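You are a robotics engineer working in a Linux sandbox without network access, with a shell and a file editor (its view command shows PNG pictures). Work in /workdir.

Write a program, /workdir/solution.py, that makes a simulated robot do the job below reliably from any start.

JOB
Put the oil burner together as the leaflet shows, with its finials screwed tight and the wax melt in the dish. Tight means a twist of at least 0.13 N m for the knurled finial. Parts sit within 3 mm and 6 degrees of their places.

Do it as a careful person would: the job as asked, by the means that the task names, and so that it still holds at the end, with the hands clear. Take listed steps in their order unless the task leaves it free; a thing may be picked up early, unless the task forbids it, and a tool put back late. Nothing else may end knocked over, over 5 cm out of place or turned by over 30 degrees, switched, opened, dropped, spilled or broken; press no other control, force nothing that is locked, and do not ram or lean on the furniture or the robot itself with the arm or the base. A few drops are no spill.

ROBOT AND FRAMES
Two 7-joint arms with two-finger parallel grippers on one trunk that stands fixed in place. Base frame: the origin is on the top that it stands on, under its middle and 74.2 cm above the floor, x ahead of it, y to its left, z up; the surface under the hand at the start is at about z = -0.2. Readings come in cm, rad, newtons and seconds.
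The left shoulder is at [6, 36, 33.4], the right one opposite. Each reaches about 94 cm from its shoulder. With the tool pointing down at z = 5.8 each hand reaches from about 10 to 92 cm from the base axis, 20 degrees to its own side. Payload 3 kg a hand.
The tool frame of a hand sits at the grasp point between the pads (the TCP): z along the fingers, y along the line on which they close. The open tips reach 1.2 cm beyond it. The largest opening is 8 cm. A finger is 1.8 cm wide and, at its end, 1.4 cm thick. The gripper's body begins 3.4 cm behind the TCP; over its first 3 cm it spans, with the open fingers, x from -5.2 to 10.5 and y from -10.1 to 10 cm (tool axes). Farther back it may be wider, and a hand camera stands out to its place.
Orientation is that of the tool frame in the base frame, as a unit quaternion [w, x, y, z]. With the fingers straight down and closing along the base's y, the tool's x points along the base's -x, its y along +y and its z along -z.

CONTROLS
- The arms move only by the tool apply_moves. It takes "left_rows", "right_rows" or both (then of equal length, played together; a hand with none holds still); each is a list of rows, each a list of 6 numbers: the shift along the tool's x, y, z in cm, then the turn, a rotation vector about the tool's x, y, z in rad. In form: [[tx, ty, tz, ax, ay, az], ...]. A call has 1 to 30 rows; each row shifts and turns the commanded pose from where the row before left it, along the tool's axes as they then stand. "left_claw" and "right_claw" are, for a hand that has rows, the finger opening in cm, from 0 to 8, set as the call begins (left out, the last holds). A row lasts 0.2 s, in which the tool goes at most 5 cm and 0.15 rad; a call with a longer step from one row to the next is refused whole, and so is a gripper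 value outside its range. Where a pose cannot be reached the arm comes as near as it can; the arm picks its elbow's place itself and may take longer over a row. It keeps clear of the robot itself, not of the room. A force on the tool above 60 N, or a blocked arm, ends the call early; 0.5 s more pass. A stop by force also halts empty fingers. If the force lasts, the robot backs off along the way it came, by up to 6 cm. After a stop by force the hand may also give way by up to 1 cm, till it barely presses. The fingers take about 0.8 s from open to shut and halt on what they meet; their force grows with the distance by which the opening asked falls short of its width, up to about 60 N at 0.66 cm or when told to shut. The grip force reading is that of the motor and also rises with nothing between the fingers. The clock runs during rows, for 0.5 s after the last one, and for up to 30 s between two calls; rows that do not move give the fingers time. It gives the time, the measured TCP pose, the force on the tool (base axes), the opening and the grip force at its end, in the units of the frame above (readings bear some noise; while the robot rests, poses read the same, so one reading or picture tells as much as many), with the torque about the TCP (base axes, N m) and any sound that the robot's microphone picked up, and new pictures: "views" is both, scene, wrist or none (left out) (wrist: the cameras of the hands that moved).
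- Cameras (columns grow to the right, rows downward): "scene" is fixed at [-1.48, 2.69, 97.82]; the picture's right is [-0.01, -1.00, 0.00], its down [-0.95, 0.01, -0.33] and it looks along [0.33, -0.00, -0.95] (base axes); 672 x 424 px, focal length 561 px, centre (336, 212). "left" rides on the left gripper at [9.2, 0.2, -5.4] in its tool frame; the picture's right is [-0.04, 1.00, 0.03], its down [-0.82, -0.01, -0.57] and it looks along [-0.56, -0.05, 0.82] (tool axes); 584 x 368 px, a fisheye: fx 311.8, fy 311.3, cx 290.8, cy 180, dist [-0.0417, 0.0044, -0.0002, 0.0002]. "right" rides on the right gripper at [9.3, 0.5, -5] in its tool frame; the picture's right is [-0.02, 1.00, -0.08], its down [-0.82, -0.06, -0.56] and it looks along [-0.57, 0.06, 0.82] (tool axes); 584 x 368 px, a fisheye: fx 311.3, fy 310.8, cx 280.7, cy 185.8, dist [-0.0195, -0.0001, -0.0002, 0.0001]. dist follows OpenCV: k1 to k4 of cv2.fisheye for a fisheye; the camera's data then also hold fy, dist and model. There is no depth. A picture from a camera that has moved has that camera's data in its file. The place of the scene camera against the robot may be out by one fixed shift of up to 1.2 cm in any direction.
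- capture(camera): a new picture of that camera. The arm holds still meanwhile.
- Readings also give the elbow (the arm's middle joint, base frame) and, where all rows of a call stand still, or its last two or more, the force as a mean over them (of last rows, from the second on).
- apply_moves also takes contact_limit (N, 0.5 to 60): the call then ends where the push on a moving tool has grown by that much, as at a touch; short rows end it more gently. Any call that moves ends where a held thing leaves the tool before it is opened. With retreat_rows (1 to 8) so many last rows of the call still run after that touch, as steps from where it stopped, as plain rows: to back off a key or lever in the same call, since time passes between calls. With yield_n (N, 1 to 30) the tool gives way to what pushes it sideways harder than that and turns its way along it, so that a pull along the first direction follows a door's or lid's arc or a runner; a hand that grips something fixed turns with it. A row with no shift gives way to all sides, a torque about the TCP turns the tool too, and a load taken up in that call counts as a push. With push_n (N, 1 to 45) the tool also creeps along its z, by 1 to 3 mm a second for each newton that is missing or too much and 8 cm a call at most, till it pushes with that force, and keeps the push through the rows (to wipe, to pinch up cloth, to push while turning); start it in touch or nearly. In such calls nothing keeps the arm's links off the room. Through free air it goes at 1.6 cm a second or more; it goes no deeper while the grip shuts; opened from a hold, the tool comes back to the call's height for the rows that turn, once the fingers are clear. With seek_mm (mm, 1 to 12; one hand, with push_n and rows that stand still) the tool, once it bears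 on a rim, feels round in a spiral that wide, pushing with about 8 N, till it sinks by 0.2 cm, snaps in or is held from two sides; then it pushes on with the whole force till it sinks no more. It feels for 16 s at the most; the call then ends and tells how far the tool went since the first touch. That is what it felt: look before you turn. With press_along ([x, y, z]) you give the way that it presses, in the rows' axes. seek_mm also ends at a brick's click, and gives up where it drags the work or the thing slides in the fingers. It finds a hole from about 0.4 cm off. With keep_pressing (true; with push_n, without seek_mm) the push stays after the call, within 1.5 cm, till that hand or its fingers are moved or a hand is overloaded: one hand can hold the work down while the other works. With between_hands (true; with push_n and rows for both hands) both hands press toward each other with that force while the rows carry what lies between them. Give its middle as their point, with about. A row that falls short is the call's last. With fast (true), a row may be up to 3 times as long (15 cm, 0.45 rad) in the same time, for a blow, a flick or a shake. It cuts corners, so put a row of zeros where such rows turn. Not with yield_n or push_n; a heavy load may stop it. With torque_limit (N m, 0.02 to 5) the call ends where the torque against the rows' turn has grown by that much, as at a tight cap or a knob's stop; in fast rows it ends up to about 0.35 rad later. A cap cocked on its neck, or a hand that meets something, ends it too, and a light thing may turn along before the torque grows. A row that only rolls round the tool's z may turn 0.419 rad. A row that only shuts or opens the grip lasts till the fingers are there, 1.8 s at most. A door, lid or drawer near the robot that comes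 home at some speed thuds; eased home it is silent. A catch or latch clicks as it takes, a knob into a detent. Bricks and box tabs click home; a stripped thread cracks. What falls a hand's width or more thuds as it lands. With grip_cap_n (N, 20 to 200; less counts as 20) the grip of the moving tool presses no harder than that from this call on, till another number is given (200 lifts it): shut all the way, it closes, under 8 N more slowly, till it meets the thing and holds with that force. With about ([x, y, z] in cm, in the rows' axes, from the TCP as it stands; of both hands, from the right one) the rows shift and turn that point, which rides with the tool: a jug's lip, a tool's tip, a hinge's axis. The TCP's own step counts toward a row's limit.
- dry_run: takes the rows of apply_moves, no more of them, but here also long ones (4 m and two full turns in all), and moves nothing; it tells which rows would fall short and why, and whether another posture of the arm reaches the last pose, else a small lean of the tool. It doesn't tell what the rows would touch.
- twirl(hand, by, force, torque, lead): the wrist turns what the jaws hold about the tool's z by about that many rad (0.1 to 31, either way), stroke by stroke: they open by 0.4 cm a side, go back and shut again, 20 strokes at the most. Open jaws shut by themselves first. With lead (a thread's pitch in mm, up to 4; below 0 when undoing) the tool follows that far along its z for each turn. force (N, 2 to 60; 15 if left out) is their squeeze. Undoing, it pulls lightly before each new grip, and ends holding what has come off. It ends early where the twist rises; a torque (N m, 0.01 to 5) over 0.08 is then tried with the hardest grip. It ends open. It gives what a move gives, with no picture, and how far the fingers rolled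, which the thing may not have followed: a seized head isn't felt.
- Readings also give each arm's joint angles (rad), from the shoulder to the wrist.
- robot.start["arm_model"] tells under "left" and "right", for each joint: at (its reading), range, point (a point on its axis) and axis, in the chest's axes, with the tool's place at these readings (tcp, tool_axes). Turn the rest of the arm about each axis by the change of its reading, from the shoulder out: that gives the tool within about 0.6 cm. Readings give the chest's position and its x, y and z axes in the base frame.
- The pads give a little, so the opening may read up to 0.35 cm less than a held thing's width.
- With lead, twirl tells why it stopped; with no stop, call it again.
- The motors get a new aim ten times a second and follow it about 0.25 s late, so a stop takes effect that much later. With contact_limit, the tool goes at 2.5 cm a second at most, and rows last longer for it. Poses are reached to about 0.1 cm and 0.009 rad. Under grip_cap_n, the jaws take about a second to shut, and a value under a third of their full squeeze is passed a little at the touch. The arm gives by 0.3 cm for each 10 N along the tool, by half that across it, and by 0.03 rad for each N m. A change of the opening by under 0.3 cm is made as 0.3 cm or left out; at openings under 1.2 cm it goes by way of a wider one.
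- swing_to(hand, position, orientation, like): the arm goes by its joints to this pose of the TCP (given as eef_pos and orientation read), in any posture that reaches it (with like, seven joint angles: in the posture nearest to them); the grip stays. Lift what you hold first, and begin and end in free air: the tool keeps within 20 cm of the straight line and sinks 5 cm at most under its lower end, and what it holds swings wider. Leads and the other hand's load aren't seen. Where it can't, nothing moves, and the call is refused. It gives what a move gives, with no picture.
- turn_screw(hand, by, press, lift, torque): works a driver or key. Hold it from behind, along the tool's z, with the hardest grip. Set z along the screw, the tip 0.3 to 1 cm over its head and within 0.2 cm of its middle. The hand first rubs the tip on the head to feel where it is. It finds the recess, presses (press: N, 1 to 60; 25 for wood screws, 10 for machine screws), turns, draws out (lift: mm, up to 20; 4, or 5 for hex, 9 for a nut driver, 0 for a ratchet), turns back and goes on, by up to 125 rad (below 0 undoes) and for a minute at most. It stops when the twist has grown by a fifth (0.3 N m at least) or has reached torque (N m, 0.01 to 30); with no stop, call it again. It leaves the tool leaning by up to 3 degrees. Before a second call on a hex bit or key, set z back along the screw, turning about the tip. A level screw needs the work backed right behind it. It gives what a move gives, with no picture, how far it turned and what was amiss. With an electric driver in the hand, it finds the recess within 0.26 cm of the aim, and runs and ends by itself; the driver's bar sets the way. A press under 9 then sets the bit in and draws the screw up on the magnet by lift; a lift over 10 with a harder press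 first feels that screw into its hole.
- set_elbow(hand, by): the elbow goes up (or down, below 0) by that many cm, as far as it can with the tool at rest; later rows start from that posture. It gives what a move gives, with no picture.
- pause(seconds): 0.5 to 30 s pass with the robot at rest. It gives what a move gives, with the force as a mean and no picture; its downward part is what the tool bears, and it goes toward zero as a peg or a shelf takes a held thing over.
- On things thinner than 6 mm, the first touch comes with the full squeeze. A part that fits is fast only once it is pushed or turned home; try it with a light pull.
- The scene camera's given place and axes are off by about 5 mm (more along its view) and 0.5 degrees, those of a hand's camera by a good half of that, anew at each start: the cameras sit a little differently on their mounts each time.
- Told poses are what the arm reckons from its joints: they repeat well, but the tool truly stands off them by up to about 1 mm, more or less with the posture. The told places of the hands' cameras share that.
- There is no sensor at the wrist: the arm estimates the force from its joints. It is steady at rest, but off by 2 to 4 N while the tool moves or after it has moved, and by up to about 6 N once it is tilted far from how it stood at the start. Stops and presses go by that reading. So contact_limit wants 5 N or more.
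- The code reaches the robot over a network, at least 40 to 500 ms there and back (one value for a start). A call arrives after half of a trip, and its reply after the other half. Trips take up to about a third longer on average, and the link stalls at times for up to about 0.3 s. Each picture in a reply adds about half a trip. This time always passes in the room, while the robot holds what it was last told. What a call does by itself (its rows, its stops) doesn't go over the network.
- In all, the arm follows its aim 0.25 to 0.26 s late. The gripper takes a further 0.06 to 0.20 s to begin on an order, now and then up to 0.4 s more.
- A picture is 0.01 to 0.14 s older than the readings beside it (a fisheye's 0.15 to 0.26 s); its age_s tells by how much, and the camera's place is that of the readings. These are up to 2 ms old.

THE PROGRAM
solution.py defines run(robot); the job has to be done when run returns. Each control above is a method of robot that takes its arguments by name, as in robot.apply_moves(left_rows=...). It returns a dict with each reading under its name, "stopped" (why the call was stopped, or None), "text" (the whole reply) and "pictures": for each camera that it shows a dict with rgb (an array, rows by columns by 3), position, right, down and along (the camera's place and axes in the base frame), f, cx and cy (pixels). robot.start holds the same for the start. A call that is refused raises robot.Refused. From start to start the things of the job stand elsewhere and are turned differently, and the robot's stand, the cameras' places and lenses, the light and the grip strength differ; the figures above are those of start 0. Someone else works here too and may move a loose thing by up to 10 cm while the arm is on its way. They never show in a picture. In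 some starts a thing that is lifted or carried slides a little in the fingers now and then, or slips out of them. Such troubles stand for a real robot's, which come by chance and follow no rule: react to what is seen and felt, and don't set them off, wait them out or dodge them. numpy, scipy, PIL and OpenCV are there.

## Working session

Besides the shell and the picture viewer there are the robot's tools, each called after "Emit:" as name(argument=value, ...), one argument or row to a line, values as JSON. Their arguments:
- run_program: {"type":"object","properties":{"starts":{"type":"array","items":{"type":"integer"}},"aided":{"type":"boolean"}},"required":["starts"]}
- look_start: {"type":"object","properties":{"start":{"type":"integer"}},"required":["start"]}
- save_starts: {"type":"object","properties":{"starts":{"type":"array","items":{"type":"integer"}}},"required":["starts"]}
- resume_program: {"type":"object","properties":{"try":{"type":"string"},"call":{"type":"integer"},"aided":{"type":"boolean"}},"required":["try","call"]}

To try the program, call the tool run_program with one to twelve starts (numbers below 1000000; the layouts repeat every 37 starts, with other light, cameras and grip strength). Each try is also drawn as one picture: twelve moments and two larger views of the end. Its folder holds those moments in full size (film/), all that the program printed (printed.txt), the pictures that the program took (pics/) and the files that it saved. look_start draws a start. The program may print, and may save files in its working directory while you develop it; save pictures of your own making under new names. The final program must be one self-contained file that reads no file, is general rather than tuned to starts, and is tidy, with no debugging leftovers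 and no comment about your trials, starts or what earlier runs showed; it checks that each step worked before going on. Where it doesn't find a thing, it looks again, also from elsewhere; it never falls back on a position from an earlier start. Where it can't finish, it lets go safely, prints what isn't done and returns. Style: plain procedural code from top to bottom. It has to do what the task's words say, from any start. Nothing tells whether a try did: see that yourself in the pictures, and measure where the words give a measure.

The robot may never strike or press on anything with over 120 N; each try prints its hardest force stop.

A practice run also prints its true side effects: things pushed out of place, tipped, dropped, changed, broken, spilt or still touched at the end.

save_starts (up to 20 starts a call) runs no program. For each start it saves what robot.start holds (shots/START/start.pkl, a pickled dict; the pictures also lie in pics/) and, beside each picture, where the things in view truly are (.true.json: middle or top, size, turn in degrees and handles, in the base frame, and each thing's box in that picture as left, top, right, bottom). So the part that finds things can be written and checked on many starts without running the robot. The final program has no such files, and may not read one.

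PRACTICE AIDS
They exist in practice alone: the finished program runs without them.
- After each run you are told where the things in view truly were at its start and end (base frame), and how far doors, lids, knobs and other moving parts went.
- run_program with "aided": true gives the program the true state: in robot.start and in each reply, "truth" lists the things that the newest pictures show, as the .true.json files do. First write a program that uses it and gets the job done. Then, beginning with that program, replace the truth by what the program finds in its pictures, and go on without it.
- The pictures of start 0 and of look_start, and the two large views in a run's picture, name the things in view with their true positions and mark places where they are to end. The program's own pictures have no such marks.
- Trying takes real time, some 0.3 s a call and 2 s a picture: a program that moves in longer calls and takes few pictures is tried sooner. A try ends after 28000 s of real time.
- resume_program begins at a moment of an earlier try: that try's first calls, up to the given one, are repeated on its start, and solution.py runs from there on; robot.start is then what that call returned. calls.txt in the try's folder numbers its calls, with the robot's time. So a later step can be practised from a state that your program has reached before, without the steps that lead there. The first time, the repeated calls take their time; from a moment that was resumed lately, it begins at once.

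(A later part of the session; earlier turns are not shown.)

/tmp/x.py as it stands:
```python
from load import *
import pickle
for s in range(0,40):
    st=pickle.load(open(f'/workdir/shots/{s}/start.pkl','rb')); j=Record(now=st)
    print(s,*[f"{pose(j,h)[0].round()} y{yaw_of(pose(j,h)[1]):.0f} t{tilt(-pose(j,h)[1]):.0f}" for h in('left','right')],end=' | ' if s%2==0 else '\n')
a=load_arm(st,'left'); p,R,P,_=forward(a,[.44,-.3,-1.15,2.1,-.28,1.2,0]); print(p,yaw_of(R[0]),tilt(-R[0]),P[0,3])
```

```bash
cd /workdir && cat src/j_task.py
```

```text
# ---------------------------------------------------------------- getting to know the table

def clear_the_stage(job):
    """Lift both hands over everything, and park the left arm out of the way."""
    (park_p,), (park_R,) = forward(job.arms["left"], LEFT_PARK)[:2]
    p, R = pose(job, "left")
    rows = rows_through([(p, R), (np.r_[p[:2], 38], R), (park_p, park_R)])
    noted(job, job.robot.apply_moves(left_rows=np.array(rows).tolist()))
    with suppress(job.robot.Refused):
        swing(job, "left", park_p, park_R, LEFT_PARK)
    p, R = pose(job)
    slide(job, np.r_[p[:2], 38], R)


def survey(job):
    """Pictures of the whole table, each time from other places than the time before."""
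    views = []
    for x, y, yaw in SURVEYS[job.surveys % len(SURVEYS)]:
        stop = np.array([x, y, 34.0]), down(yaw, 25)
        if job.room is None:
            follow(job, path_through(job, [stop]))
        else:
            travel(job, *stop)
        if job.now["right_finger_gap"] < 7.5:
            set_gap(job, 8)
        views.append(look(job))
    job.surveys += 1
    return views


def find_base(job):
    """Find the base, measure it and the camera's mount from close by, and take stock of the parts."""
    views = []
    while job.base is None:
        if job.surveys >= len(SURVEYS):
            raise Setback("the work board is not to be seen")
        views += survey(job)
        job.white = median_tint(views, grid(np.arange(7, 14), np.arange(-20, 21), 0))
        job.base = find_board(views, job.white)
    cloth = to_world(job.base, grid(np.arange(-7, 14), np.r_[-27:-9, 9:27], -PLATE_THICK))
    job.green = median_tint(views, cloth) - job.white
    job.eye = views[0].told_eye
    for stops in ([], [(0, 25), (60, -15), (120, 20), (180, 0), (-40, -5)]):
        for yaw, pitch in stops:
            travel(job, *plan_look(job, job.base.p + 3 * Z, line_of_sight(yaw, 32 - pitch), 20))
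            views.append(look(job))
        job.base, job.mount = calibrate([aimed(view, np.zeros(6)) for view in views], job.base)
        views = [masked(aimed(view, job.mount)) for view in views]
        job.leaflet = find_leaflet(job, [view for view in views if view.eye[2] > 35])
        take_stock(job, views)
    if edge_share(views, job.base) < 0.5:
        raise Setback("the burner's base is not to be made out")


def is_new(job, part, but=None):
    """Whether this sighting is good, and of something other than the parts that are known."""
    points = to_world(part, np.outer([0.2, 0.5, 0.8], part.height * Z))
    return part.rating > SURE and all(outside_by(other, points).min() > 0.2
                                      for other in job.loose + job.fitted if other is not but)


def take_stock(job, views):
    """Find the loose parts, and map what else stands on the table."""
    cells, filled = find_clutter(job, views)
    tall = cells[filled & (cells[..., 2] > 12)]
    job.loose = []
    for name in sorted(KINDS, key=lambda name: (name == "shield", -KINDS[name].radius)):
        tinted = [coloured(job, view, name) for view in views]
        for fallen in (False, True):
            for part in search(job, tinted, name, *TABLE_AREA, fallen) if missing(job, name) else []:
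                middle = middle_of(part)
                on_clutter = name == "shield" and part.rating < 0.55 and (flat(tall - middle) < 2).any()
                if missing(job, name) and not on_clutter:
                    part = refine(job, tinted, part.rest, True)
                    job.loose += [part] if is_new(job, part) else []
    job.room = np.vstack([robot_balls(job), leaflet_balls(job.leaflet)])
    job.clutter = clutter_surface(cells, filled, job.loose)


def missing(job, name):
    return KINDS[name].count - sum(part.name == name for part in job.loose + job.fitted)


def past(view, part):
    """The view without the pixels that this part covers."""
    hull = cv2.convexHull(trace(view, part)[1].astype(np.int32))
    return changed(view, clear=cv2.fillConvexPoly(view.clear.copy(), hull, 0))


def follow_base(job, views):
    """Move the base, and all that is on the board, to where these views show it, if they show it well."""
    old, span, fits = job.base, (0, -0.5, 0.5, -1, 1), []
    if sum(sample(view.clear, trace(view, old)[1]).sum() for view in views) < 70:
        return
    for shift in grid(span, span, 0).reshape(-1, 3):
        fit, _ = fit_edges(views, changed(old, p=old.p + shift), [0.1, 0.1, 0, 0, 0, 0.01, 0], (7, 4, 2, 2))
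        fits.append(changed(fit, edges=edge_share(views, fit) - 0.1 * flat(fit.p - old.p)))
        if fits[0].edges > 0.58:
            break
    base = max(fits, key=lambda fit: fit.edges)
    if base.edges > 0.45:
        on_board = [part for part in job.loose if part.p[2] > old.p[2] - (PLATE_THICK + 0.3) * old.scale]
        for part in job.fitted + on_board:
            part.p = to_world(base, to_local(old, part.p))
        job.base = base


# ---------------------------------------------------------------- picking up

def sight(job, view, part):
    """The part as this view shows it, where it was or else nearby; None if it is gone."""
    still, _ = fit_edges([view], snap_to_colour([view], part, 0.45), [0.2, 0.2, 0, 0, 0, 0.1, 0], (5, 3, 2))
    still = rated([view], still)
    if still.rating > 0.55:
        return still
    middle = middle_of(part)
    for fallen in (False, True):
        for found in search(job, [view], part.name, middle - 12, middle + 12, fallen):
            if found.rating > still.rating + 0.1 and is_new(job, found, but=part):
                return found
    return still if is_new(job, still, but=part) else None


def close_in(job, part):
    """Look at the part from two sides, ending right over it; gives the grasp that fits what is seen last."""
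    views, like = [], None
    for _ in range(7):
        for job.berth in BERTHS[min(len(job.failed) // 2, 2):]:
            grasp = plan_grasp(job, part, like)
            if grasp is not None:
                break
        if grasp is not None and len(views) > 1 and miss(job, *grasp.poses[-1]) < 1:
            return grasp
        if grasp is not None and views:
            travel(job, *grasp.poses[-1])
            like = grasp.poses[-1][1]
        else:
            yaw = yaw_of(pose(job)[1] if grasp is None else grasp.poses[0][1])
            side = 60 if yaw_of(pose(job)[1]) >= yaw else -60
            travel(job, *plan_look(job, middle_of(part), line_of_sight(yaw + side, 35)))
        if abs(job.now["right_finger_gap"] - opening_for(part)) > 0.3:
            set_gap(job, opening_for(part))
        view = coloured(job, look(job), part.name)
        seen = sight(job, view, part)
        if seen is None:
            job.loose = [other for other in job.loose if other is not part]
            raise Setback(f"the {part.name} is no longer where it was")
        shift = flat(middle_of(seen) - middle_of(part))
        views = (views if shift < 0.5 else []) + [view]
        fits = [refine(job, views, at_rest(guess), True) for guess in ([seen, part] if 0.1 < shift < 0.5 else [seen])]
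        vars(part).update(vars(max(fits, key=lambda fit: fit.rating)))
    raise Setback(f"there is no grasp of the {part.name}")


def draw_back(job):
    """Take the hand out of the work: straight up over the burner, elsewhere back along its fingers."""
    p, R = job.aim
    if flat(p - job.base.p) < 7:
        hangs = 2 if job.held is None else job.held.p[2] + 1.5
        goal = np.r_[p[:2], max(p[2], to_world(job.base, ROD_HEIGHT * Z)[2] + 1.5 + hangs)]
        return slide(job, goal, R, 0.5, contact_limit=20)
    return slide(job, p - 5 * R[:, 2], R) if p[2] < floor_height(job, p) + 9 else None


def take_hold(job, part, grasp):
    p, R = grasp.poses[0]
    if falls_short(job, rows_through([job.aim, (p, R)], 2)):
        raise Setback(f"the arm does not reach the {part.name} this way")
    settle(job, p - (part.height - part.hold + 1) * R[:, 2], R, 0.5, contact_limit=8)
    settle(job, p, R, 0.25, within=0.45, contact_limit=8)
    held = in_hand(grasp.part, *pose(job))
    set_gap(job, 0)
    if not holds(job, part):
        raise Setback(f"the fingers missed the {part.name}")
    job.loose = [other for other in job.loose if other is not part]
    job.held = changed(held, p=held.p - to_world(held, held.hold * Z) * Y)


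def square_up(job):
    """Slide a ring that only the fingertips hold square onto its rails, where the fingers get down beside them.

    Gives whether it did so and let go of the ring.
    """
    ring = in_world(job.held, *job.aim)
    _, aside, above = to_local(job.base, ring.p) - [0, RAILS_ASIDE, RAIL_HEIGHT - PLATE_THICK]
    skew = (turn_of(job.base.R.T @ ring.R)[2] + np.pi / 6) % (np.pi / 3) - np.pi / 6
    if job.held.p[2] < PAD_TIP - 0.15 or abs(above) > 0.3 or abs(aside) + abs(skew) < 0.15:
        return False
    R = spin(Z, -skew) @ job.aim[1]
    slide(job, ring.p - aside * job.base.R[:, 1] - R @ job.held.p, R, 0.3, contact_limit=8)
    ring = let_go(job, HOVER)
    job.loose.append(changed(ring, rest=ring))
    return True


def easiest(job, name):
    """The loose part of this kind with the best grasp."""
    parts = [part for part in job.loose if part.name == name]
    if len(parts) > 1:
        parts.sort(key=lambda part: getattr(plan_grasp(job, part), "cost", np.inf))
    return parts[0]


# ---------------------------------------------------------------- putting down

def check_grip(job):
    """See how the part sits in the fingers by now; gives the view past it."""
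    view, held = coloured(job, look(job), job.held.name), job.held
    own = changed(view, eye=(view.eye - view.p) @ view.R, axes=view.axes @ view.R)
    spread = [0.2, 0.03, 0.2, 0, 0.1, 0.1 * (held.name == "ring"), 0]
    touch, middle = to_world(held, held.hold * Z), middle_of(held)
    fits = []
    for aside, slid, swung in grid((0, -0.5, 0.5), (0, -0.4, 0.4, 0.8, 1.2), (0, -0.2, 0.2)).reshape(-1, 3):
        R = spin(Y, swung)
        guess = changed(held, p=touch + R @ (held.p - touch) + [aside, 0, slid], R=R @ held.R)
        fits.append(rated([own], fit_edges([own], guess, spread, (8, 5, 3, 2))[0]))
        if fits[0].edges > 0.7 and fits[0].colour > 0.4:
            break
    fit = max(fits, key=lambda fit: fit.edges + fit.colour / 4 - np.linalg.norm(middle_of(fit) - middle) / 5)
    # One picture tells little of a shift along its line of sight.
    has_slid = np.linalg.norm(np.cross(middle_of(fit) - middle, unit(middle - own.eye))) > 0.15
    if fit.edges > 0.3 and (has_slid or held.name in ("ring", "column")):
        job.held = fit
    return past(view, in_world(job.held, view.p, view.R))


def lower(job, height, mouth):
    """Lower the tool by feel to this height, slowly at the height mouth; gives by how much it stays above.

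    A part that only rubs is sent on for as long as it gets any farther.
    """
    above = np.inf
    for limit in (6, 7, 8, 9, 10):
        for goal, stride in ((max(mouth - 0.6, height + 0.6), 0.12), (height + 0.6, 0.3), (height - 0.5, 0.12)):
            p, R = job.aim
            if p[2] > goal + 0.3 and slide(job, np.r_[p[:2], goal], R, stride, contact_limit=limit):
                break
        before, above = above, pose(job)[0][2] - height
        if above < HOME_WITHIN or above > before - 0.15:
            break
    return above


def let_go(job, rise):
    """Open the fingers and lift the hand by so much; gives the part where it was left."""
    p, R = job.aim
    held, job.held = job.held, None
    set_gap(job, 2 * held.radius * held.scale + 0.6)
    slide(job, p + 2 * Z, R, 0.7)
    slide(job, p + rise * Z, R)
    return in_world(held, p, R)


def set_aside(job):
    """Put the held part on a free spot of the board, upright if the grasp allows, to take it again from there."""
    tips_at = np.degrees(np.arctan2(2 * job.held.radius, job.held.height))
    leans = [lean for lean in range(-35, 36, 5) if abs(lean) < 0.85 * tips_at] + [-90, 90, -120, 120, 180]
    release = plan_release(job, free_spots(job, job.held), leans)
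    travel(job, *release.poses[1])
    check_grip(job)
    p, R = plan_release(job, [release.seat], leans, like=release.poses[0][1]).poses[0]
    slide(job, p + Z, R, 0.5, contact_limit=8)
    if lower(job, p[2], p[2]) > 1:
        raise Setback(f"the hand met something before the {job.held.name} was down")
    part = let_go(job, 4)
    if tilt(part.R) < 45:
        part = changed(part, p=release.seat.p, R=part.R if part.name == "ring" else np.eye(3))
    else:
        job.failed.append((p, R))
    job.loose.append(changed(part, rest=part))


def seat_of(job, step):
    """The step's part as it stands when it is home."""
    part = home_of(step)
    return changed(part, p=to_world(job.base, part.p), R=job.base.R, scale=job.base.scale, cost=0.0)


def feel_round(job):
    """Press down lightly and feel round in a spiral; gives whether the part was caught before that ran out."""
    began = job.now["clock"]
    play(job, [np.zeros(6)] * 2, push_n=8, seek_mm=3, press_along=(-job.aim[1][2]).tolist())
    return job.now["clock"] - began < 14


def put_home(job, step):
    """Bring the held part over its seat, lower it by feel and let go of it."""
    name, _, meets, home = step
    scale = job.base.scale
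    over = (ROD_HEIGHT + (3 if name in ("dish", "melt") else 1.8) - home) * scale
    mouth = (meets - home) * scale
    short = THREAD * (name == "finial")

    def release_pose(like):
        return plan_release(job, [seat_of(job, step)], like=like).poses[0]

    p, R = release_pose(None)
    travel(job, p + over * Z, R)
    for _ in range(3):
        follow_base(job, [check_grip(job)])
        p, R = release_pose(R)
        if pose(job)[0][2] > p[2] + mouth + 4:
            settle(job, p + over * Z, R)
            settle(job, p + (mouth + 1) * Z, R, 0.5, contact_limit=8)
            check_grip(job)
            p, R = release_pose(R)
        settle(job, p + (mouth + 0.35) * Z, R, 0.4, contact_limit=8)
        above, on_thread = lower(job, p[2] + short, p[2] + mouth), False
        if above > HOME_WITHIN:
            # The part may be home and only have slid in the fingers.
            check_grip(job)
            p, R = release_pose(R)
            above = pose(job)[0][2] - p[2] - short
        if above > (mouth - 0.3 if name in ("column", "ring") else HOME_WITHIN):
            on_thread = feel_round(job) and name == "finial"
            above = lower(job, p[2] + short, p[2] + mouth)
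        if (abs(above) < HOME_WITHIN or on_thread) and flat(pose(job)[0] - p) < 0.7:
            let_go(job, max(over, HOVER))
            return
        slide(job, np.r_[job.aim[0][:2], p[2] + mouth + 1.2], R, 0.7)
    raise Setback(f"the {name} does not go home")


def see_seat(job, step, proud=0.0):
    """The step's part as it is seen at or about its seat, or None. Seated, it stands at most this proud of home."""
    views = []
    for again in range(3):
        seat = seat_of(job, step)
        view = None if again else look(job)
        if again or np.linalg.norm(pixels(view, middle_of(seat)) - view.centre) > 100 or view.eye[2] > 32:
            yaw = yaw_of(pose(job)[1])
            travel(job, *plan_look(job, middle_of(seat), line_of_sight(yaw + (60 if yaw < 100 else -120), 30)))
            view = look(job)
        views.append(coloured(job, view, seat.name))
        follow_base(job, views)
        seat = seat_of(job, step)
        guess = changed(seat, p=seat.p + 0.7 * proud * Z)
        fit = rated(views, fit_edges(views, guess, [0.06, 0.06, 0.3] + [0.03] * 3 + [0], (5, 3, 2, 2))[0])
        off = middle_of(fit) - middle_of(seat)
        is_plain = fit.edges > (0.4 if seat.name == "finial" else 0.48)
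        if is_plain and np.linalg.norm(off - np.clip(off[2], 0, proud) * Z) < HOME_WITHIN and tilt(fit.R) < 5:
            return changed(seat, seated=True, seen=fit)
    guesses = [snap_to_colour(views, changed(seat, p=seat.p + up * Z), 1.5) for up in (0, 0.5, 1.0)]
    fit = max((refine(job, views, guess, True) for guess in guesses), key=lambda fit: fit.rating)
    return changed(fit, seated=False) if fit.rating > SURE else None


def roll_to(job, angle, **options):
    """Roll the wrist to this joint angle, following the thread; gives the angle that it went."""
    before = job.now["right_joint angles"][6]
    count = int(abs(angle - before) / 0.4) + 1
    play(job, [np.array([0, 0, LEAD / (2 * np.pi), 0, 0, 1]) * (angle - before) / count] * count, **options)
    return job.now["right_joint angles"][6] - before


def tighten(job, p, torque, by):
    """Twirl the finial between the open fingers, which stand at p; gives whether its twist rose to this torque."""
    roll_to(job, job.arms["right"].range[6, 0] + 1.85)
    settle(job, p, down(yaw_of(pose(job)[1])))
    set_gap(job, job.now["right_finger_gap"], force=200)
    reply = noted(job, job.robot.twirl(hand="right", by=by, force=40, torque=torque, lead=10 * LEAD))
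    return "rose to the torque" in reply["text"]


def screw_down(job, step):
    """Run the finial down its rod in long strokes of the wrist with a light grip, then tighten it."""
    width = 2 * KINDS["finial"].radius * job.base.scale
    first, last = job.arms["right"].range[6] + [0.35, -0.35]
    p, R = seat_of(job, step).p + (PAD_TIP + 0.4) * Z, down(yaw_of(pose(job)[1]))
    travel(job, p + 3 * Z, R)
    set_gap(job, width + 0.9)
    settle(job, p, R, 0.4, contact_limit=8)
    turned = 0.0
    for _ in range(12):
        roll_to(job, first)
        settle(job, p, down(yaw_of(pose(job)[1])))
        set_gap(job, 0, force=20)
        if abs(job.now["right_finger_gap"] - width) > 0.4:
            raise Setback("the finial is not on its rod")
        stroke = roll_to(job, last, torque_limit=0.35)
        turned += stroke
        set_gap(job, width + 0.9)
        if stroke < 1 or turned > 2 * np.pi * THREAD * job.base.scale / LEAD:
            break
    for twist in TWISTS:
        if tighten(job, p, twist, 4):
            tighten(job, p, twist + 0.05, 0.6)
            slide(job, p + HOVER * Z, job.aim[1], 1.5)
            return
    raise Setback("the finial does not come tight")


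# ---------------------------------------------------------------- the job

def back_out(job):
    """After a setback: draw the hand back, and set down what it still holds."""
    if job.held is None and job.now["right_finger_force"] > 5:
        set_gap(job, job.now["right_finger_gap"] + 0.9)
    draw_back(job)
    if job.held is not None:
        set_aside(job)


def fetch(job, name):
    """Take a part of this kind; gives whether the hand now holds it in a way that suits its seat."""
    if missing(job, name) and job.next is None:
        take_stock(job, survey(job))
        return False
    part, job.next = job.next or easiest(job, name), None
    grasp = close_in(job, part)
    take_hold(job, part, grasp)
    if name == "ring" and square_up(job):
        return False
    if slide(job, job.aim[0] + 1.5 * Z, job.aim[1], 0.5, contact_limit=15) or draw_back(job):
        raise Setback(f"the {name} does not come free")
    if not grasp.direct:
        set_aside(job)
        job.next = job.loose[-1]
    return grasp.direct


def try_step(job, step):
    """One go at a step; gives whether its part is home."""
    name = step[0]
    if not job.carried:
        job.carried = fetch(job, name)
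        if not job.carried:
            return False
        put_home(job, step)
    part = see_seat(job, step, THREAD * (name == "finial")) if missing(job, name) else None
    if name == "finial" and part is not None and part.seated:
        screw_down(job, step)
        part = see_seat(job, step)
        if part is None or not part.seated:
            raise Setback("the finial is not down on the ring")
    job.carried = False
    if part is None:
        return False
    (job.fitted if part.seated else job.loose).append(part)
    job.next = None if part.seated else part
    return part.seated


def do_step(job, step):
    job.failed, job.berth, set_back = [], BERTHS[0], False
    for _ in range(20):
        try:
            if set_back:
                back_out(job)
            set_back = False
            if try_step(job, step):
                return
        except (Setback, job.robot.Refused) as trouble:
            print(f"{step[0]}: {trouble}")
            job.failed.append(job.chosen)
            set_back = True
    raise Setback(f"the {step[0]} could not be fitted")


def leave(job):
    """End with empty fingers, well over the work."""
    try:
        back_out(job)
    except (Setback, job.robot.Refused) as trouble:
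        print(trouble)
    if job.held is not None:
        lower(job, floor_height(job, pose(job)[0]), 0)
        let_go(job, HOVER)
    slide(job, *raised(job, *pose(job), 28))


def run(robot):
    job = Record(robot=robot, now={}, arms={hand: load_arm(robot.start, hand) for hand in ("left", "right")},
                 mount=np.zeros(6), surveys=0, base=None, room=None, loose=[], fitted=[], held=None,
                 next=None, carried=False, failed=[], berth=BERTHS[0])
    noted(job, robot.start)
    try:
        clear_the_stage(job)
        find_base(job)
        for step in STEPS:
            do_step(job, step)
            job.base.built += 1
    except (Setback, robot.Refused) as trouble:
        print(f"Stopped: {trouble}. Not done: " + ", ".join(step[0] for step in STEPS[len(job.fitted):]))
    if job.room is not None:
        leave(job)
```

```bash
cd /workdir/dev && cat x.py | head -40; cat rj.py | head -90; cat ed.py; cat build.sh; cat lg.sh
```

```text
from cm import *
V=views_of('028_start73'); job=job_at(V,22); part=[p for p in job.loose if p.name=='shield'][0]; job.loose=[p for p in job.loose if p is not part]
R=V[22].R; job.held=in_hand(part,np.array([16.82,-43.78,4.37]),R); job.now['right_eef_pos']=[19.23,-46.72,9.13]; job.now['right_joint angles']=[-.47,.06,-.29,2.85,.11,1.11,.02]; job.now['right_finger_gap']=4.8
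show(job,30,56,-45,-60)
r=plan_release(job,free_spots(job,job.held),[0,10,-10]); print(yaw_of(r.poses[1][1]))
for job.berth in(2.5,.9): explain(job,*r.poses[1])
V=views_of('028_start41'); ims=[]
for i in(56,58):
    h=part_of(V[i+1].c['held']); w=in_world(h,V[i].p,V[i].R); ims.append(draw(V[i],w,n=560)); print([t for t in V[i].c['truth'] if 'ring' in t['name']],np.degrees(turn_of(w.R)),w.p,np.degrees(turn_of(V[i].c['base']['R'])))
cv2.imwrite('/tmp/a.png',np.hstack(ims))
# rebuild a job from a run's log
from prep import *
import sys,os
st=pickle.load(open('/workdir/shots/0/start.pkl','rb'))
arms={h:load_arm(st,h) for h in('left','right')}
def part_of(d):
    p=Record(**d,outline=ring_outline if d['name']=='ring' else round_outline); return changed(p,rest=p)
def views_of(run):
    L=pickle.load(open(f'/workdir/runs/{run}/log.pkl','rb')); V=[]
    for c in L:
        c['rgb']=cv2.imdecode(c['rgb'],1); V.append(changed(masked(aimed(make_view(c,c['p'],c['R'],c['gap']),L[-1]['mount'])),rgb=c['rgb'],tag=c['tag'],c=c))
    return V
def job_at(V,i,room=True):
    c=V[i].c; x,y,z,w=Rotation.from_matrix(c['R']).as_quat()
    job=Record(failed=[],berth=2.5,clutter=np.zeros((0,3)) if c.get('clutter') is None else c['clutter'],aim=(c['p'],c['R']),base=Record(**{'built':len(c['fitted']),**c['base']},outline=base_outline),white=c['white'],green=c['green'],mount=c['mount'],arms=arms,eye=V[0].told_eye,fitted=[],held=c['held'] and part_of(c['held']),
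      now={'right_joint angles':c['q'],'left_joint angles':c['ql'],'right_eef_pos':c['p'],'right_orientation':[w,x,y,z],'right_finger_gap':c['gap']})
    if c.get('room') is not None: job.room=c['room']
    elif room: take_stock(job,V[:11])
    job.loose=[part_of(d) for d in c['loose']]; job.fitted=[part_of(d) for d in c['fitted']]
    return job
def explain(job,p,R):
    here, gap = pose(job), job.now["right_finger_gap"]
    near = obstacles(job, (here[0] + p) / 2, flat(here[0] - p) / 2 + 35)
    print('from',here[0],np.array(job.now['right_joint angles']),'to',p,posture(arms['right'],p,R),clearance(job, near, *here, gap, job.held), clearance(job, near, p, R, gap, job.held))
    for height in (0, 16, 21, 27, 35, 42):
        stops = [raised(job, *end, height) for end in (here, (p, R)) if end[0][2] < height - 1]
        path = path_through(job, stops + [(p, R)])
        if path is None: print(height,None); continue
        c=[clearance(job, near, *step[1:], gap, job.held) for step in path]; i=np.argmin(c)
        print(height,round(c[i],2),i,len(c),path[i][1],round(arm_clearance(job, near, [step[0] for step in path]),2))
import json
def pic_view(run,n,V0,gap):
    f=f'/workdir/runs/{run}/pics/{n:03d}_right'; c=json.load(open(f+'.json')); c['rgb']=cv2.imread(f+'.png')[...,::-1].copy()
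    A=np.array([c['right'],c['down'],c['along']]); R=turn(turn_of(A.T@V0[0].told_axes)); p=np.array(c['position'])-R@V0[0].told_eye
    return changed(masked(aimed(make_view(c,p,R,gap),V0[-1].c['mount'])),rgb=c['rgb'])
def rep(f,a,b,n=1):
    p='/workdir/src/'+f; s=open(p).read(); assert s.count(a)>=1,(f,a); assert n!=1 or s.count(a)==1,('many',f,a); open(p,'w').write(s.replace(a,b))
def fn(f,name,new):
    import re
    p='/workdir/src/'+f; s=open(p).read(); a=s.index('def '+name+'('); m=re.search(r'\n\n\n(?=\S)',s[a:]); b=a+m.start() if m else len(s.rstrip('\n'))
    s=s[:a]+new.strip('\n')+s[b:] if new.strip() else s[:a].rstrip('\n')+s[b:]
    open(p,'w').write(s)
#!/bin/bash
cd /workdir; if [ "$1" = final ]; then cat src/[a-z]_*.py > solution.py; else cat src/[a-z]_*.py dev/hooks.py > solution.py; fi
python3 -c "import ast;ast.parse(open('solution.py').read())"; wc -l solution.py
#!/bin/bash
cat /workdir/runs/$1/${2:-log}.txt | sed 's/array//g; s/np.float64//g; s/\([ \[-]\)0\./\1./g; s/  */ /g; s/\[ /[/g; s/ \]/]/g'
```

```bash
cd /workdir && cat src/c_view.py src/d_fit.py
```

```text
# ---------------------------------------------------------------- pictures

def make_view(picture, p, R, gap):
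    """A picture with the pose of the tool, and the camera's told place on the tool."""
    rgb = picture["rgb"].astype(np.float32)
    light = np.log(cv2.GaussianBlur(rgb, (0, 0), 0.8) + 6)
    axes = np.array([picture["right"], picture["down"], picture["along"]], float)
    return Record(tone=np.sqrt(rgb), tint=light[..., [0, 2]] - light[..., [1]], p=p, R=R, gap=gap,
                  told_eye=(np.array(picture["position"]) - p) @ R, told_axes=axes @ R,
                  focal=np.array([picture["f"], picture["fy"]]), dist=picture["dist"],
                  centre=np.array([picture["cx"], picture["cy"]]))


def aimed(view, mount):
    """The view with its camera put right by the mount's shift and turn."""
    return changed(view, eye=view.p + view.R @ (view.told_eye + mount[:3]),
                   axes=view.told_axes @ turn(mount[3:]).T @ view.R.T)


def masked(view):
    """The view with a mask of the pixels that the hand and the lens rim leave open."""
    clear = np.ones(view.tone.shape[:2], np.float32)
    for side in (-1, 1):
        for profile in ([(0, 1.2), (1.5, 1.2), (1.5, -0.6), (0, -0.6)],
                        [(0.8, -0.6), (1.5, 0), (2.7, -2.2), (2.7, -4), (1, -4)]):
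            corners = np.array([(x, side * (view.gap / 2 + y), z) for y, z in profile for x in (-1, 1)])
            hull = cv2.convexHull(pixels(view, view.p + corners @ view.R.T).astype(np.int32))
            cv2.fillConvexPoly(clear, hull, 0)
    rows, columns = np.indices(clear.shape)
    clear[np.hypot(columns - view.centre[0], rows - view.centre[1]) > 1.02 * view.focal[0]] = 0
    return changed(view, clear=cv2.erode(clear, np.ones((9, 9)), borderValue=0))


def pixels(view, points):
    v = (points - view.eye) @ view.axes.T
    radius = np.maximum(flat(v), 1e-9)
    angle = np.arctan2(radius, v[..., 2])
    bent = angle * np.polyval(np.r_[view.dist[::-1], 1], np.minimum(angle, 1.3) ** 2)
    return view.centre + view.focal * v[..., :2] * (bent / radius)[..., None]


def sample(image, spots):
    """The image's values at these pixel positions, zero outside it."""
    count = spots.size // 2
    table = np.zeros((count // 1024 + 1, 1024, 2), np.float32)
    table.reshape(-1, 2)[:count] = spots.reshape(-1, 2)
    values = cv2.remap(image, table, None, cv2.INTER_LINEAR)
    return values.reshape(table.size // 2, -1)[:count].reshape(spots.shape[:-1] + image.shape[2:])


def mean_over_views(views, images, points):
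    """The mean of what the views show at these points, and how many of them see each."""
    total, count = 0.0, 0.0
    for view, image in zip(views, images):
        spots = pixels(view, points)
        seen = sample(view.clear, spots)
        total, count = total + (sample(image, spots).T * seen.T).T, count + seen
    return (total.T / np.maximum(count, 1).T).T, count


def median_tint(views, points):
    tints = []
    for view in views:
        spots = pixels(view, points)
        tints.append(sample(view.tint, spots)[sample(view.clear, spots) > 0.5])
    return np.median(np.concatenate(tints), axis=0)


# ---------------------------------------------------------------- fitting outlines

def circle(centre, radius, spokes):
    """Edge points, each a row of its place and its direction."""
    return np.hstack([centre + radius * spokes, np.cross(Z, spokes)])


def flanks(centre, radius, heights, eye):
    """The two edges of an upright cylinder as seen from the eye."""
    toward = eye - centre
    half = np.arccos(min(radius / flat(toward), 1))
    sides = heading(np.arctan2(toward[1], toward[0]) + np.array([half, -half]))
    return np.array([np.r_[centre + radius * side + h * Z, way * Z]
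                     for side, way in zip(sides, (1, -1)) for h in heights])


def home_of(step):
    """The step's part as it stands when it is home, in the frame of the burner's base."""
    name, rod, _, home = step
    return make_part(name, home * Z + (0 if rod is None else ROD_CIRCLE * around(3)[rod]), np.eye(3), 1.0)


def base_outline(base, eye):
    """The edges of the base and of the parts on it; each part hides what was there before it."""
    plate = [np.r_[PLATE_HALF * side + t * np.cross(Z, side), np.cross(Z, side)]
             for side in around(4) for t in np.linspace(-3.2, 3.2, 14)]
    wire = circle(GALLERY_HEIGHT * Z, GALLERY_RADIUS, around(40))
    across = np.hstack([GALLERY_WIRE * unit(np.cross(wire[:, 3:], wire[:, :3] - eye)), np.zeros((40, 3))])
    rods = [flanks(ROD_CIRCLE * spoke, ROD_RADIUS, np.linspace(0.5, 8.2, 16), eye) for spoke in around(3)]
    edges = np.vstack([plate, wire + across, wire - across] + rods)
    for part in map(home_of, STEPS[:base.built]):
        if part.name != "shield":
            rays = edges[:, :3] + np.arange(0, 12, 0.4)[:, None, None] * unit(eye - edges[:, :3])
            edges = edges[outside_by(part, rays).min(0) > 0]
        edges = np.vstack([edges, part.outline(part, eye - part.p) + np.r_[part.p, 0, 0, 0]])
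    return edges


def rim(centre, radius, thickness, spokes, eye, hole=False):
    """The edge of a flat piece: the lower one where its wall shows, else the upper one."""
    edges = circle(centre, radius, spokes)
    shows = (((eye - edges[:, :3]) * spokes).sum(1) > 0) != hole
    edges[:, 2] += thickness * ~shows
    edges[:, 3:] *= -1 if hole else 1
    return edges


def ring_outline(ring, eye):
    edges = [rim(0, ring.bore, ring.height, around(36), eye, hole=True)]
    for angle in np.radians([0, 120, 240]):
        lug = ROD_CIRCLE * heading(angle)
        edges += [rim(0, ring.radius, ring.height, heading(angle + np.linspace(0.35, 1.75, 12)), eye),
                  rim(lug, LUG_RADIUS, ring.height, heading(angle + np.linspace(-2, 2, 12)), eye),
                  rim(lug, HOLE_RADIUS, ring.height, around(6), eye, hole=True)]
    return np.vstack(edges)


def round_outline(part, eye):
    spokes = around(int(16 + 10 * part.radius))
    near = spokes @ eye > part.radius
    glass = part.name == "shield"
    edges = [circle(part.low * Z, part.radius, spokes[near | (eye[2] < part.low) | glass])]
    if near.any():
        heights = np.arange(part.low + 0.15, part.high - 0.1, 0.3)
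        edges.append(flanks(np.zeros(3), part.radius, heights, eye))
    if part.name == "column":
        edges += [circle(height * Z, part.radius, spokes[near]) for height in (FERRULE, part.height - FERRULE)]
    if part.name == "finial":
        middle = (part.height - part.top) * Z
        sight = unit(eye - middle)
        side = unit(np.cross(sight, Z + 1e-6 * X))
        outward = spokes @ [side, np.cross(sight, side), sight]
        dome = np.hstack([middle + part.top * outward, np.cross(sight, outward)])
        edges += [dome[outward[:, 2] > 0], circle(part.high * Z, part.radius - 0.05, spokes[near])]
    else:
        edges.append(circle(part.high * Z, part.top, spokes[near | (eye[2] > part.high) | glass]))
        if part.bore and eye[2] > part.high:
            edges.append(circle(part.high * Z, part.bore, spokes[::2]))
    return np.vstack(edges)


def make_part(name, p, R, scale):
    return changed(KINDS[name], name=name, p=p, R=R, scale=scale,
                   outline=ring_outline if name == "ring" else round_outline)


def trace(view, thing):
    """The thing's edge points in its own frame, their pixels, and the normals there."""
    edges = thing.outline(thing, to_local(thing, view.eye))
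    spots = pixels(view, to_world(thing, edges[:, :3]))
    along = unit(pixels(view, to_world(thing, edges[:, :3] + 0.01 * edges[:, 3:])) - spots)
    return edges[:, :3], spots, along[:, ::-1] * [-1, 1]


def strips(spots, normals, steps):
    """For each spot a strip of pixels, four wide, at these steps along its normal."""
    return (spots[:, None, None] + steps[:, None, None] * normals[:, None, None]
            + np.arange(-1.5, 2)[:, None] * (normals[:, ::-1] * [-1, 1])[:, None, None])


def nearest_edges(view, spots, normals, reach):
    """How far along its normal each spot lies from a sharp edge, and the weight of that edge."""
    steps = np.arange(-reach - 1, reach + 1.01, 0.25)
    profiles = sample(view.tone, strips(spots, normals, steps)).mean(2)
    slope = 4 * np.linalg.norm(ndimage.gaussian_filter1d(profiles, 2.5, axis=1, order=1), axis=2)
    before, here, after = slope[:, :-2], slope[:, 1:-1], slope[:, 2:]
    merit = (here >= before) * (here > after) * np.sqrt(here) * np.exp(-0.85 * (steps[1:-1] / reach) ** 2)
    best = np.arange(len(spots)), merit.argmax(1)
    between = (before - after)[best] / (2 * (before - 2 * here + after)[best] - 1e-9)
    weight = np.minimum(here[best] / 0.4, 1) * (merit[best] > 0) * sample(view.clear, spots)
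    return steps[1:-1][best[1]] + 0.25 * np.clip(between, -1, 1), weight


def nudged(thing, by):
    return changed(thing, p=thing.p + by[:3], R=turn(by[3:6]) @ thing.R, scale=thing.scale + by[6])


def fit_edges(views, thing, spread, reaches, mount=None):
    """Draw the thing's outline onto the edges in the views.

    spread says how free its shift, turn and scale are, then the camera's mount if one is given.
    Gives the thing and the mount.
    """
    spread = np.array(spread, float)
    free = np.flatnonzero(spread)

    def state(values):
        by = np.zeros(13)
        by[free] = values * spread[free]
        if mount is None:
            return nudged(thing, by), None, views
        return nudged(thing, by), mount + by[7:], [aimed(view, mount + by[7:]) for view in views]

    def across(values, traces):
        moved, _, seen_from = state(values)
        return np.concatenate([((pixels(view, to_world(moved, points)) - spots) * normals).sum(1)
                               for view, (points, spots, normals) in zip(seen_from, traces)])

    values = np.zeros(len(free))
    for reach in reaches:
        moved, _, seen_from = state(values)
        traces = [trace(view, moved) for view in seen_from]
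        offset, weight = np.hstack([nearest_edges(view, spots, normals, reach)
                                    for view, (_, spots, normals) in zip(views, traces)])
        slopes = np.stack([across(values + 0.001 * axis, traces) / 0.001 for axis in np.eye(len(free))], 1)
        step = np.zeros(len(free))
        for tolerance in np.geomspace(reach / 2, max(0.4, reach / 6), 6):
            trust = weight ** 2 / (1 + ((offset - slopes @ step) / tolerance) ** 2) / 4
            step = np.linalg.solve(slopes.T * trust @ slopes + np.eye(len(free)), slopes.T @ (trust * offset) - values)
        values = values + step
    return state(values)[:2]


def edge_share(views, thing):
    """The share of the thing's visible outline that lies along edges, however faint."""
    hits, seen = 0.0, 1e-9
    for view in views:
        _, spots, normals = trace(view, thing)
        offset, _ = nearest_edges(view, spots, normals, 3)
        patches = sample(view.tone, strips(spots + offset[:, None] * normals, normals, np.arange(-1.5, 2)))
        across, along = [((patches.mean(axis).transpose(0, 2, 1) @ [-1, -1, 1, 1]) ** 2).sum(1) for axis in (2, 1)]
        clear = sample(view.clear, spots)
        hits += (clear * np.exp(-0.3 * offset ** 2) * (across - along) / (across + along + 0.2)).sum()
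        seen += clear.sum()
    return hits / seen


# ---------------------------------------------------------------- board and base

def find_board(views, white):
    """A first guess of the burner's base from the green board that it sits on, or None."""
    points = grid(np.arange(5, 60, 0.4), np.arange(-55, 58, 0.4), 0.4)[:, :, 0]
    greens = [(((view.tint - white).sum(2) < -0.15) & (view.tint[..., 0] - white[0] < -0.07)).astype(np.float32)
              for view in views]
    green = ndimage.gaussian_filter(mean_over_views(views, greens, points)[0], 2)
    window = grid(np.arange(-85, 86), np.arange(-85, 86)) * 0.4
    best, base = 0.5, None
    for R in spin(Z, np.radians(np.arange(-25, 25.1, 0.5))):
        shape = (np.abs(window @ R[:2, :2]) < BOARD_HALF - 0.5).all(2)
        cover = cv2.filter2D(green, -1, shape / shape.sum(), borderType=cv2.BORDER_CONSTANT)
        if cover.max() > best:
            best, middle = cover.max(), points.reshape(-1, 3)[cover.argmax()]
            base = Record(p=middle + R @ [-BOARD_AHEAD, 0, PLATE_THICK], R=R, scale=1.0,
                          outline=base_outline, built=0)
    return base


def calibrate(views, base):
    """Fit the bare base and the camera's true mount together, starting from the brass gallery."""
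    shifts = grid(np.arange(-2.5, 2.5, 0.1), np.arange(-2.5, 2.5, 0.1), GALLERY_HEIGHT).reshape(-1, 3)
    sightings = []
    for view in views:
        spots = [pixels(view, base.p + shifts[:, None] + (GALLERY_RADIUS + out) * around(24)) for out in (0, -0.7, 0.7)]
        on, inside, outside = [sample(view.tint[..., 0] - view.tint[..., 1], ring) for ring in spots]
        score = (np.clip(on - np.maximum(inside, outside), -0.3, 0.3) * sample(view.clear, spots[0])).mean(1)
        if score.max() > 0.1:
            sightings.append((view, pixels(view, base.p + shifts[score.argmax()])))

    def misses(values):
        centre = base.p + values[:3] + GALLERY_HEIGHT * Z
        return np.concatenate([pixels(aimed(view, values[3:]), centre) - spot for view, spot in sightings]
                              + [values / np.repeat([2, 0.4, 0.01], 3)])

    values = least_squares(misses, np.zeros(9), loss="soft_l1").x
    spread = [0.5, 0.5, 0.5, 0, 0, 0.03, 0.03] + [0.3] * 3 + [0.01] * 3
    return fit_edges(views, changed(base, p=base.p + values[:3]), spread, (6, 5, 4, 3, 2, 2), values[3:])
```

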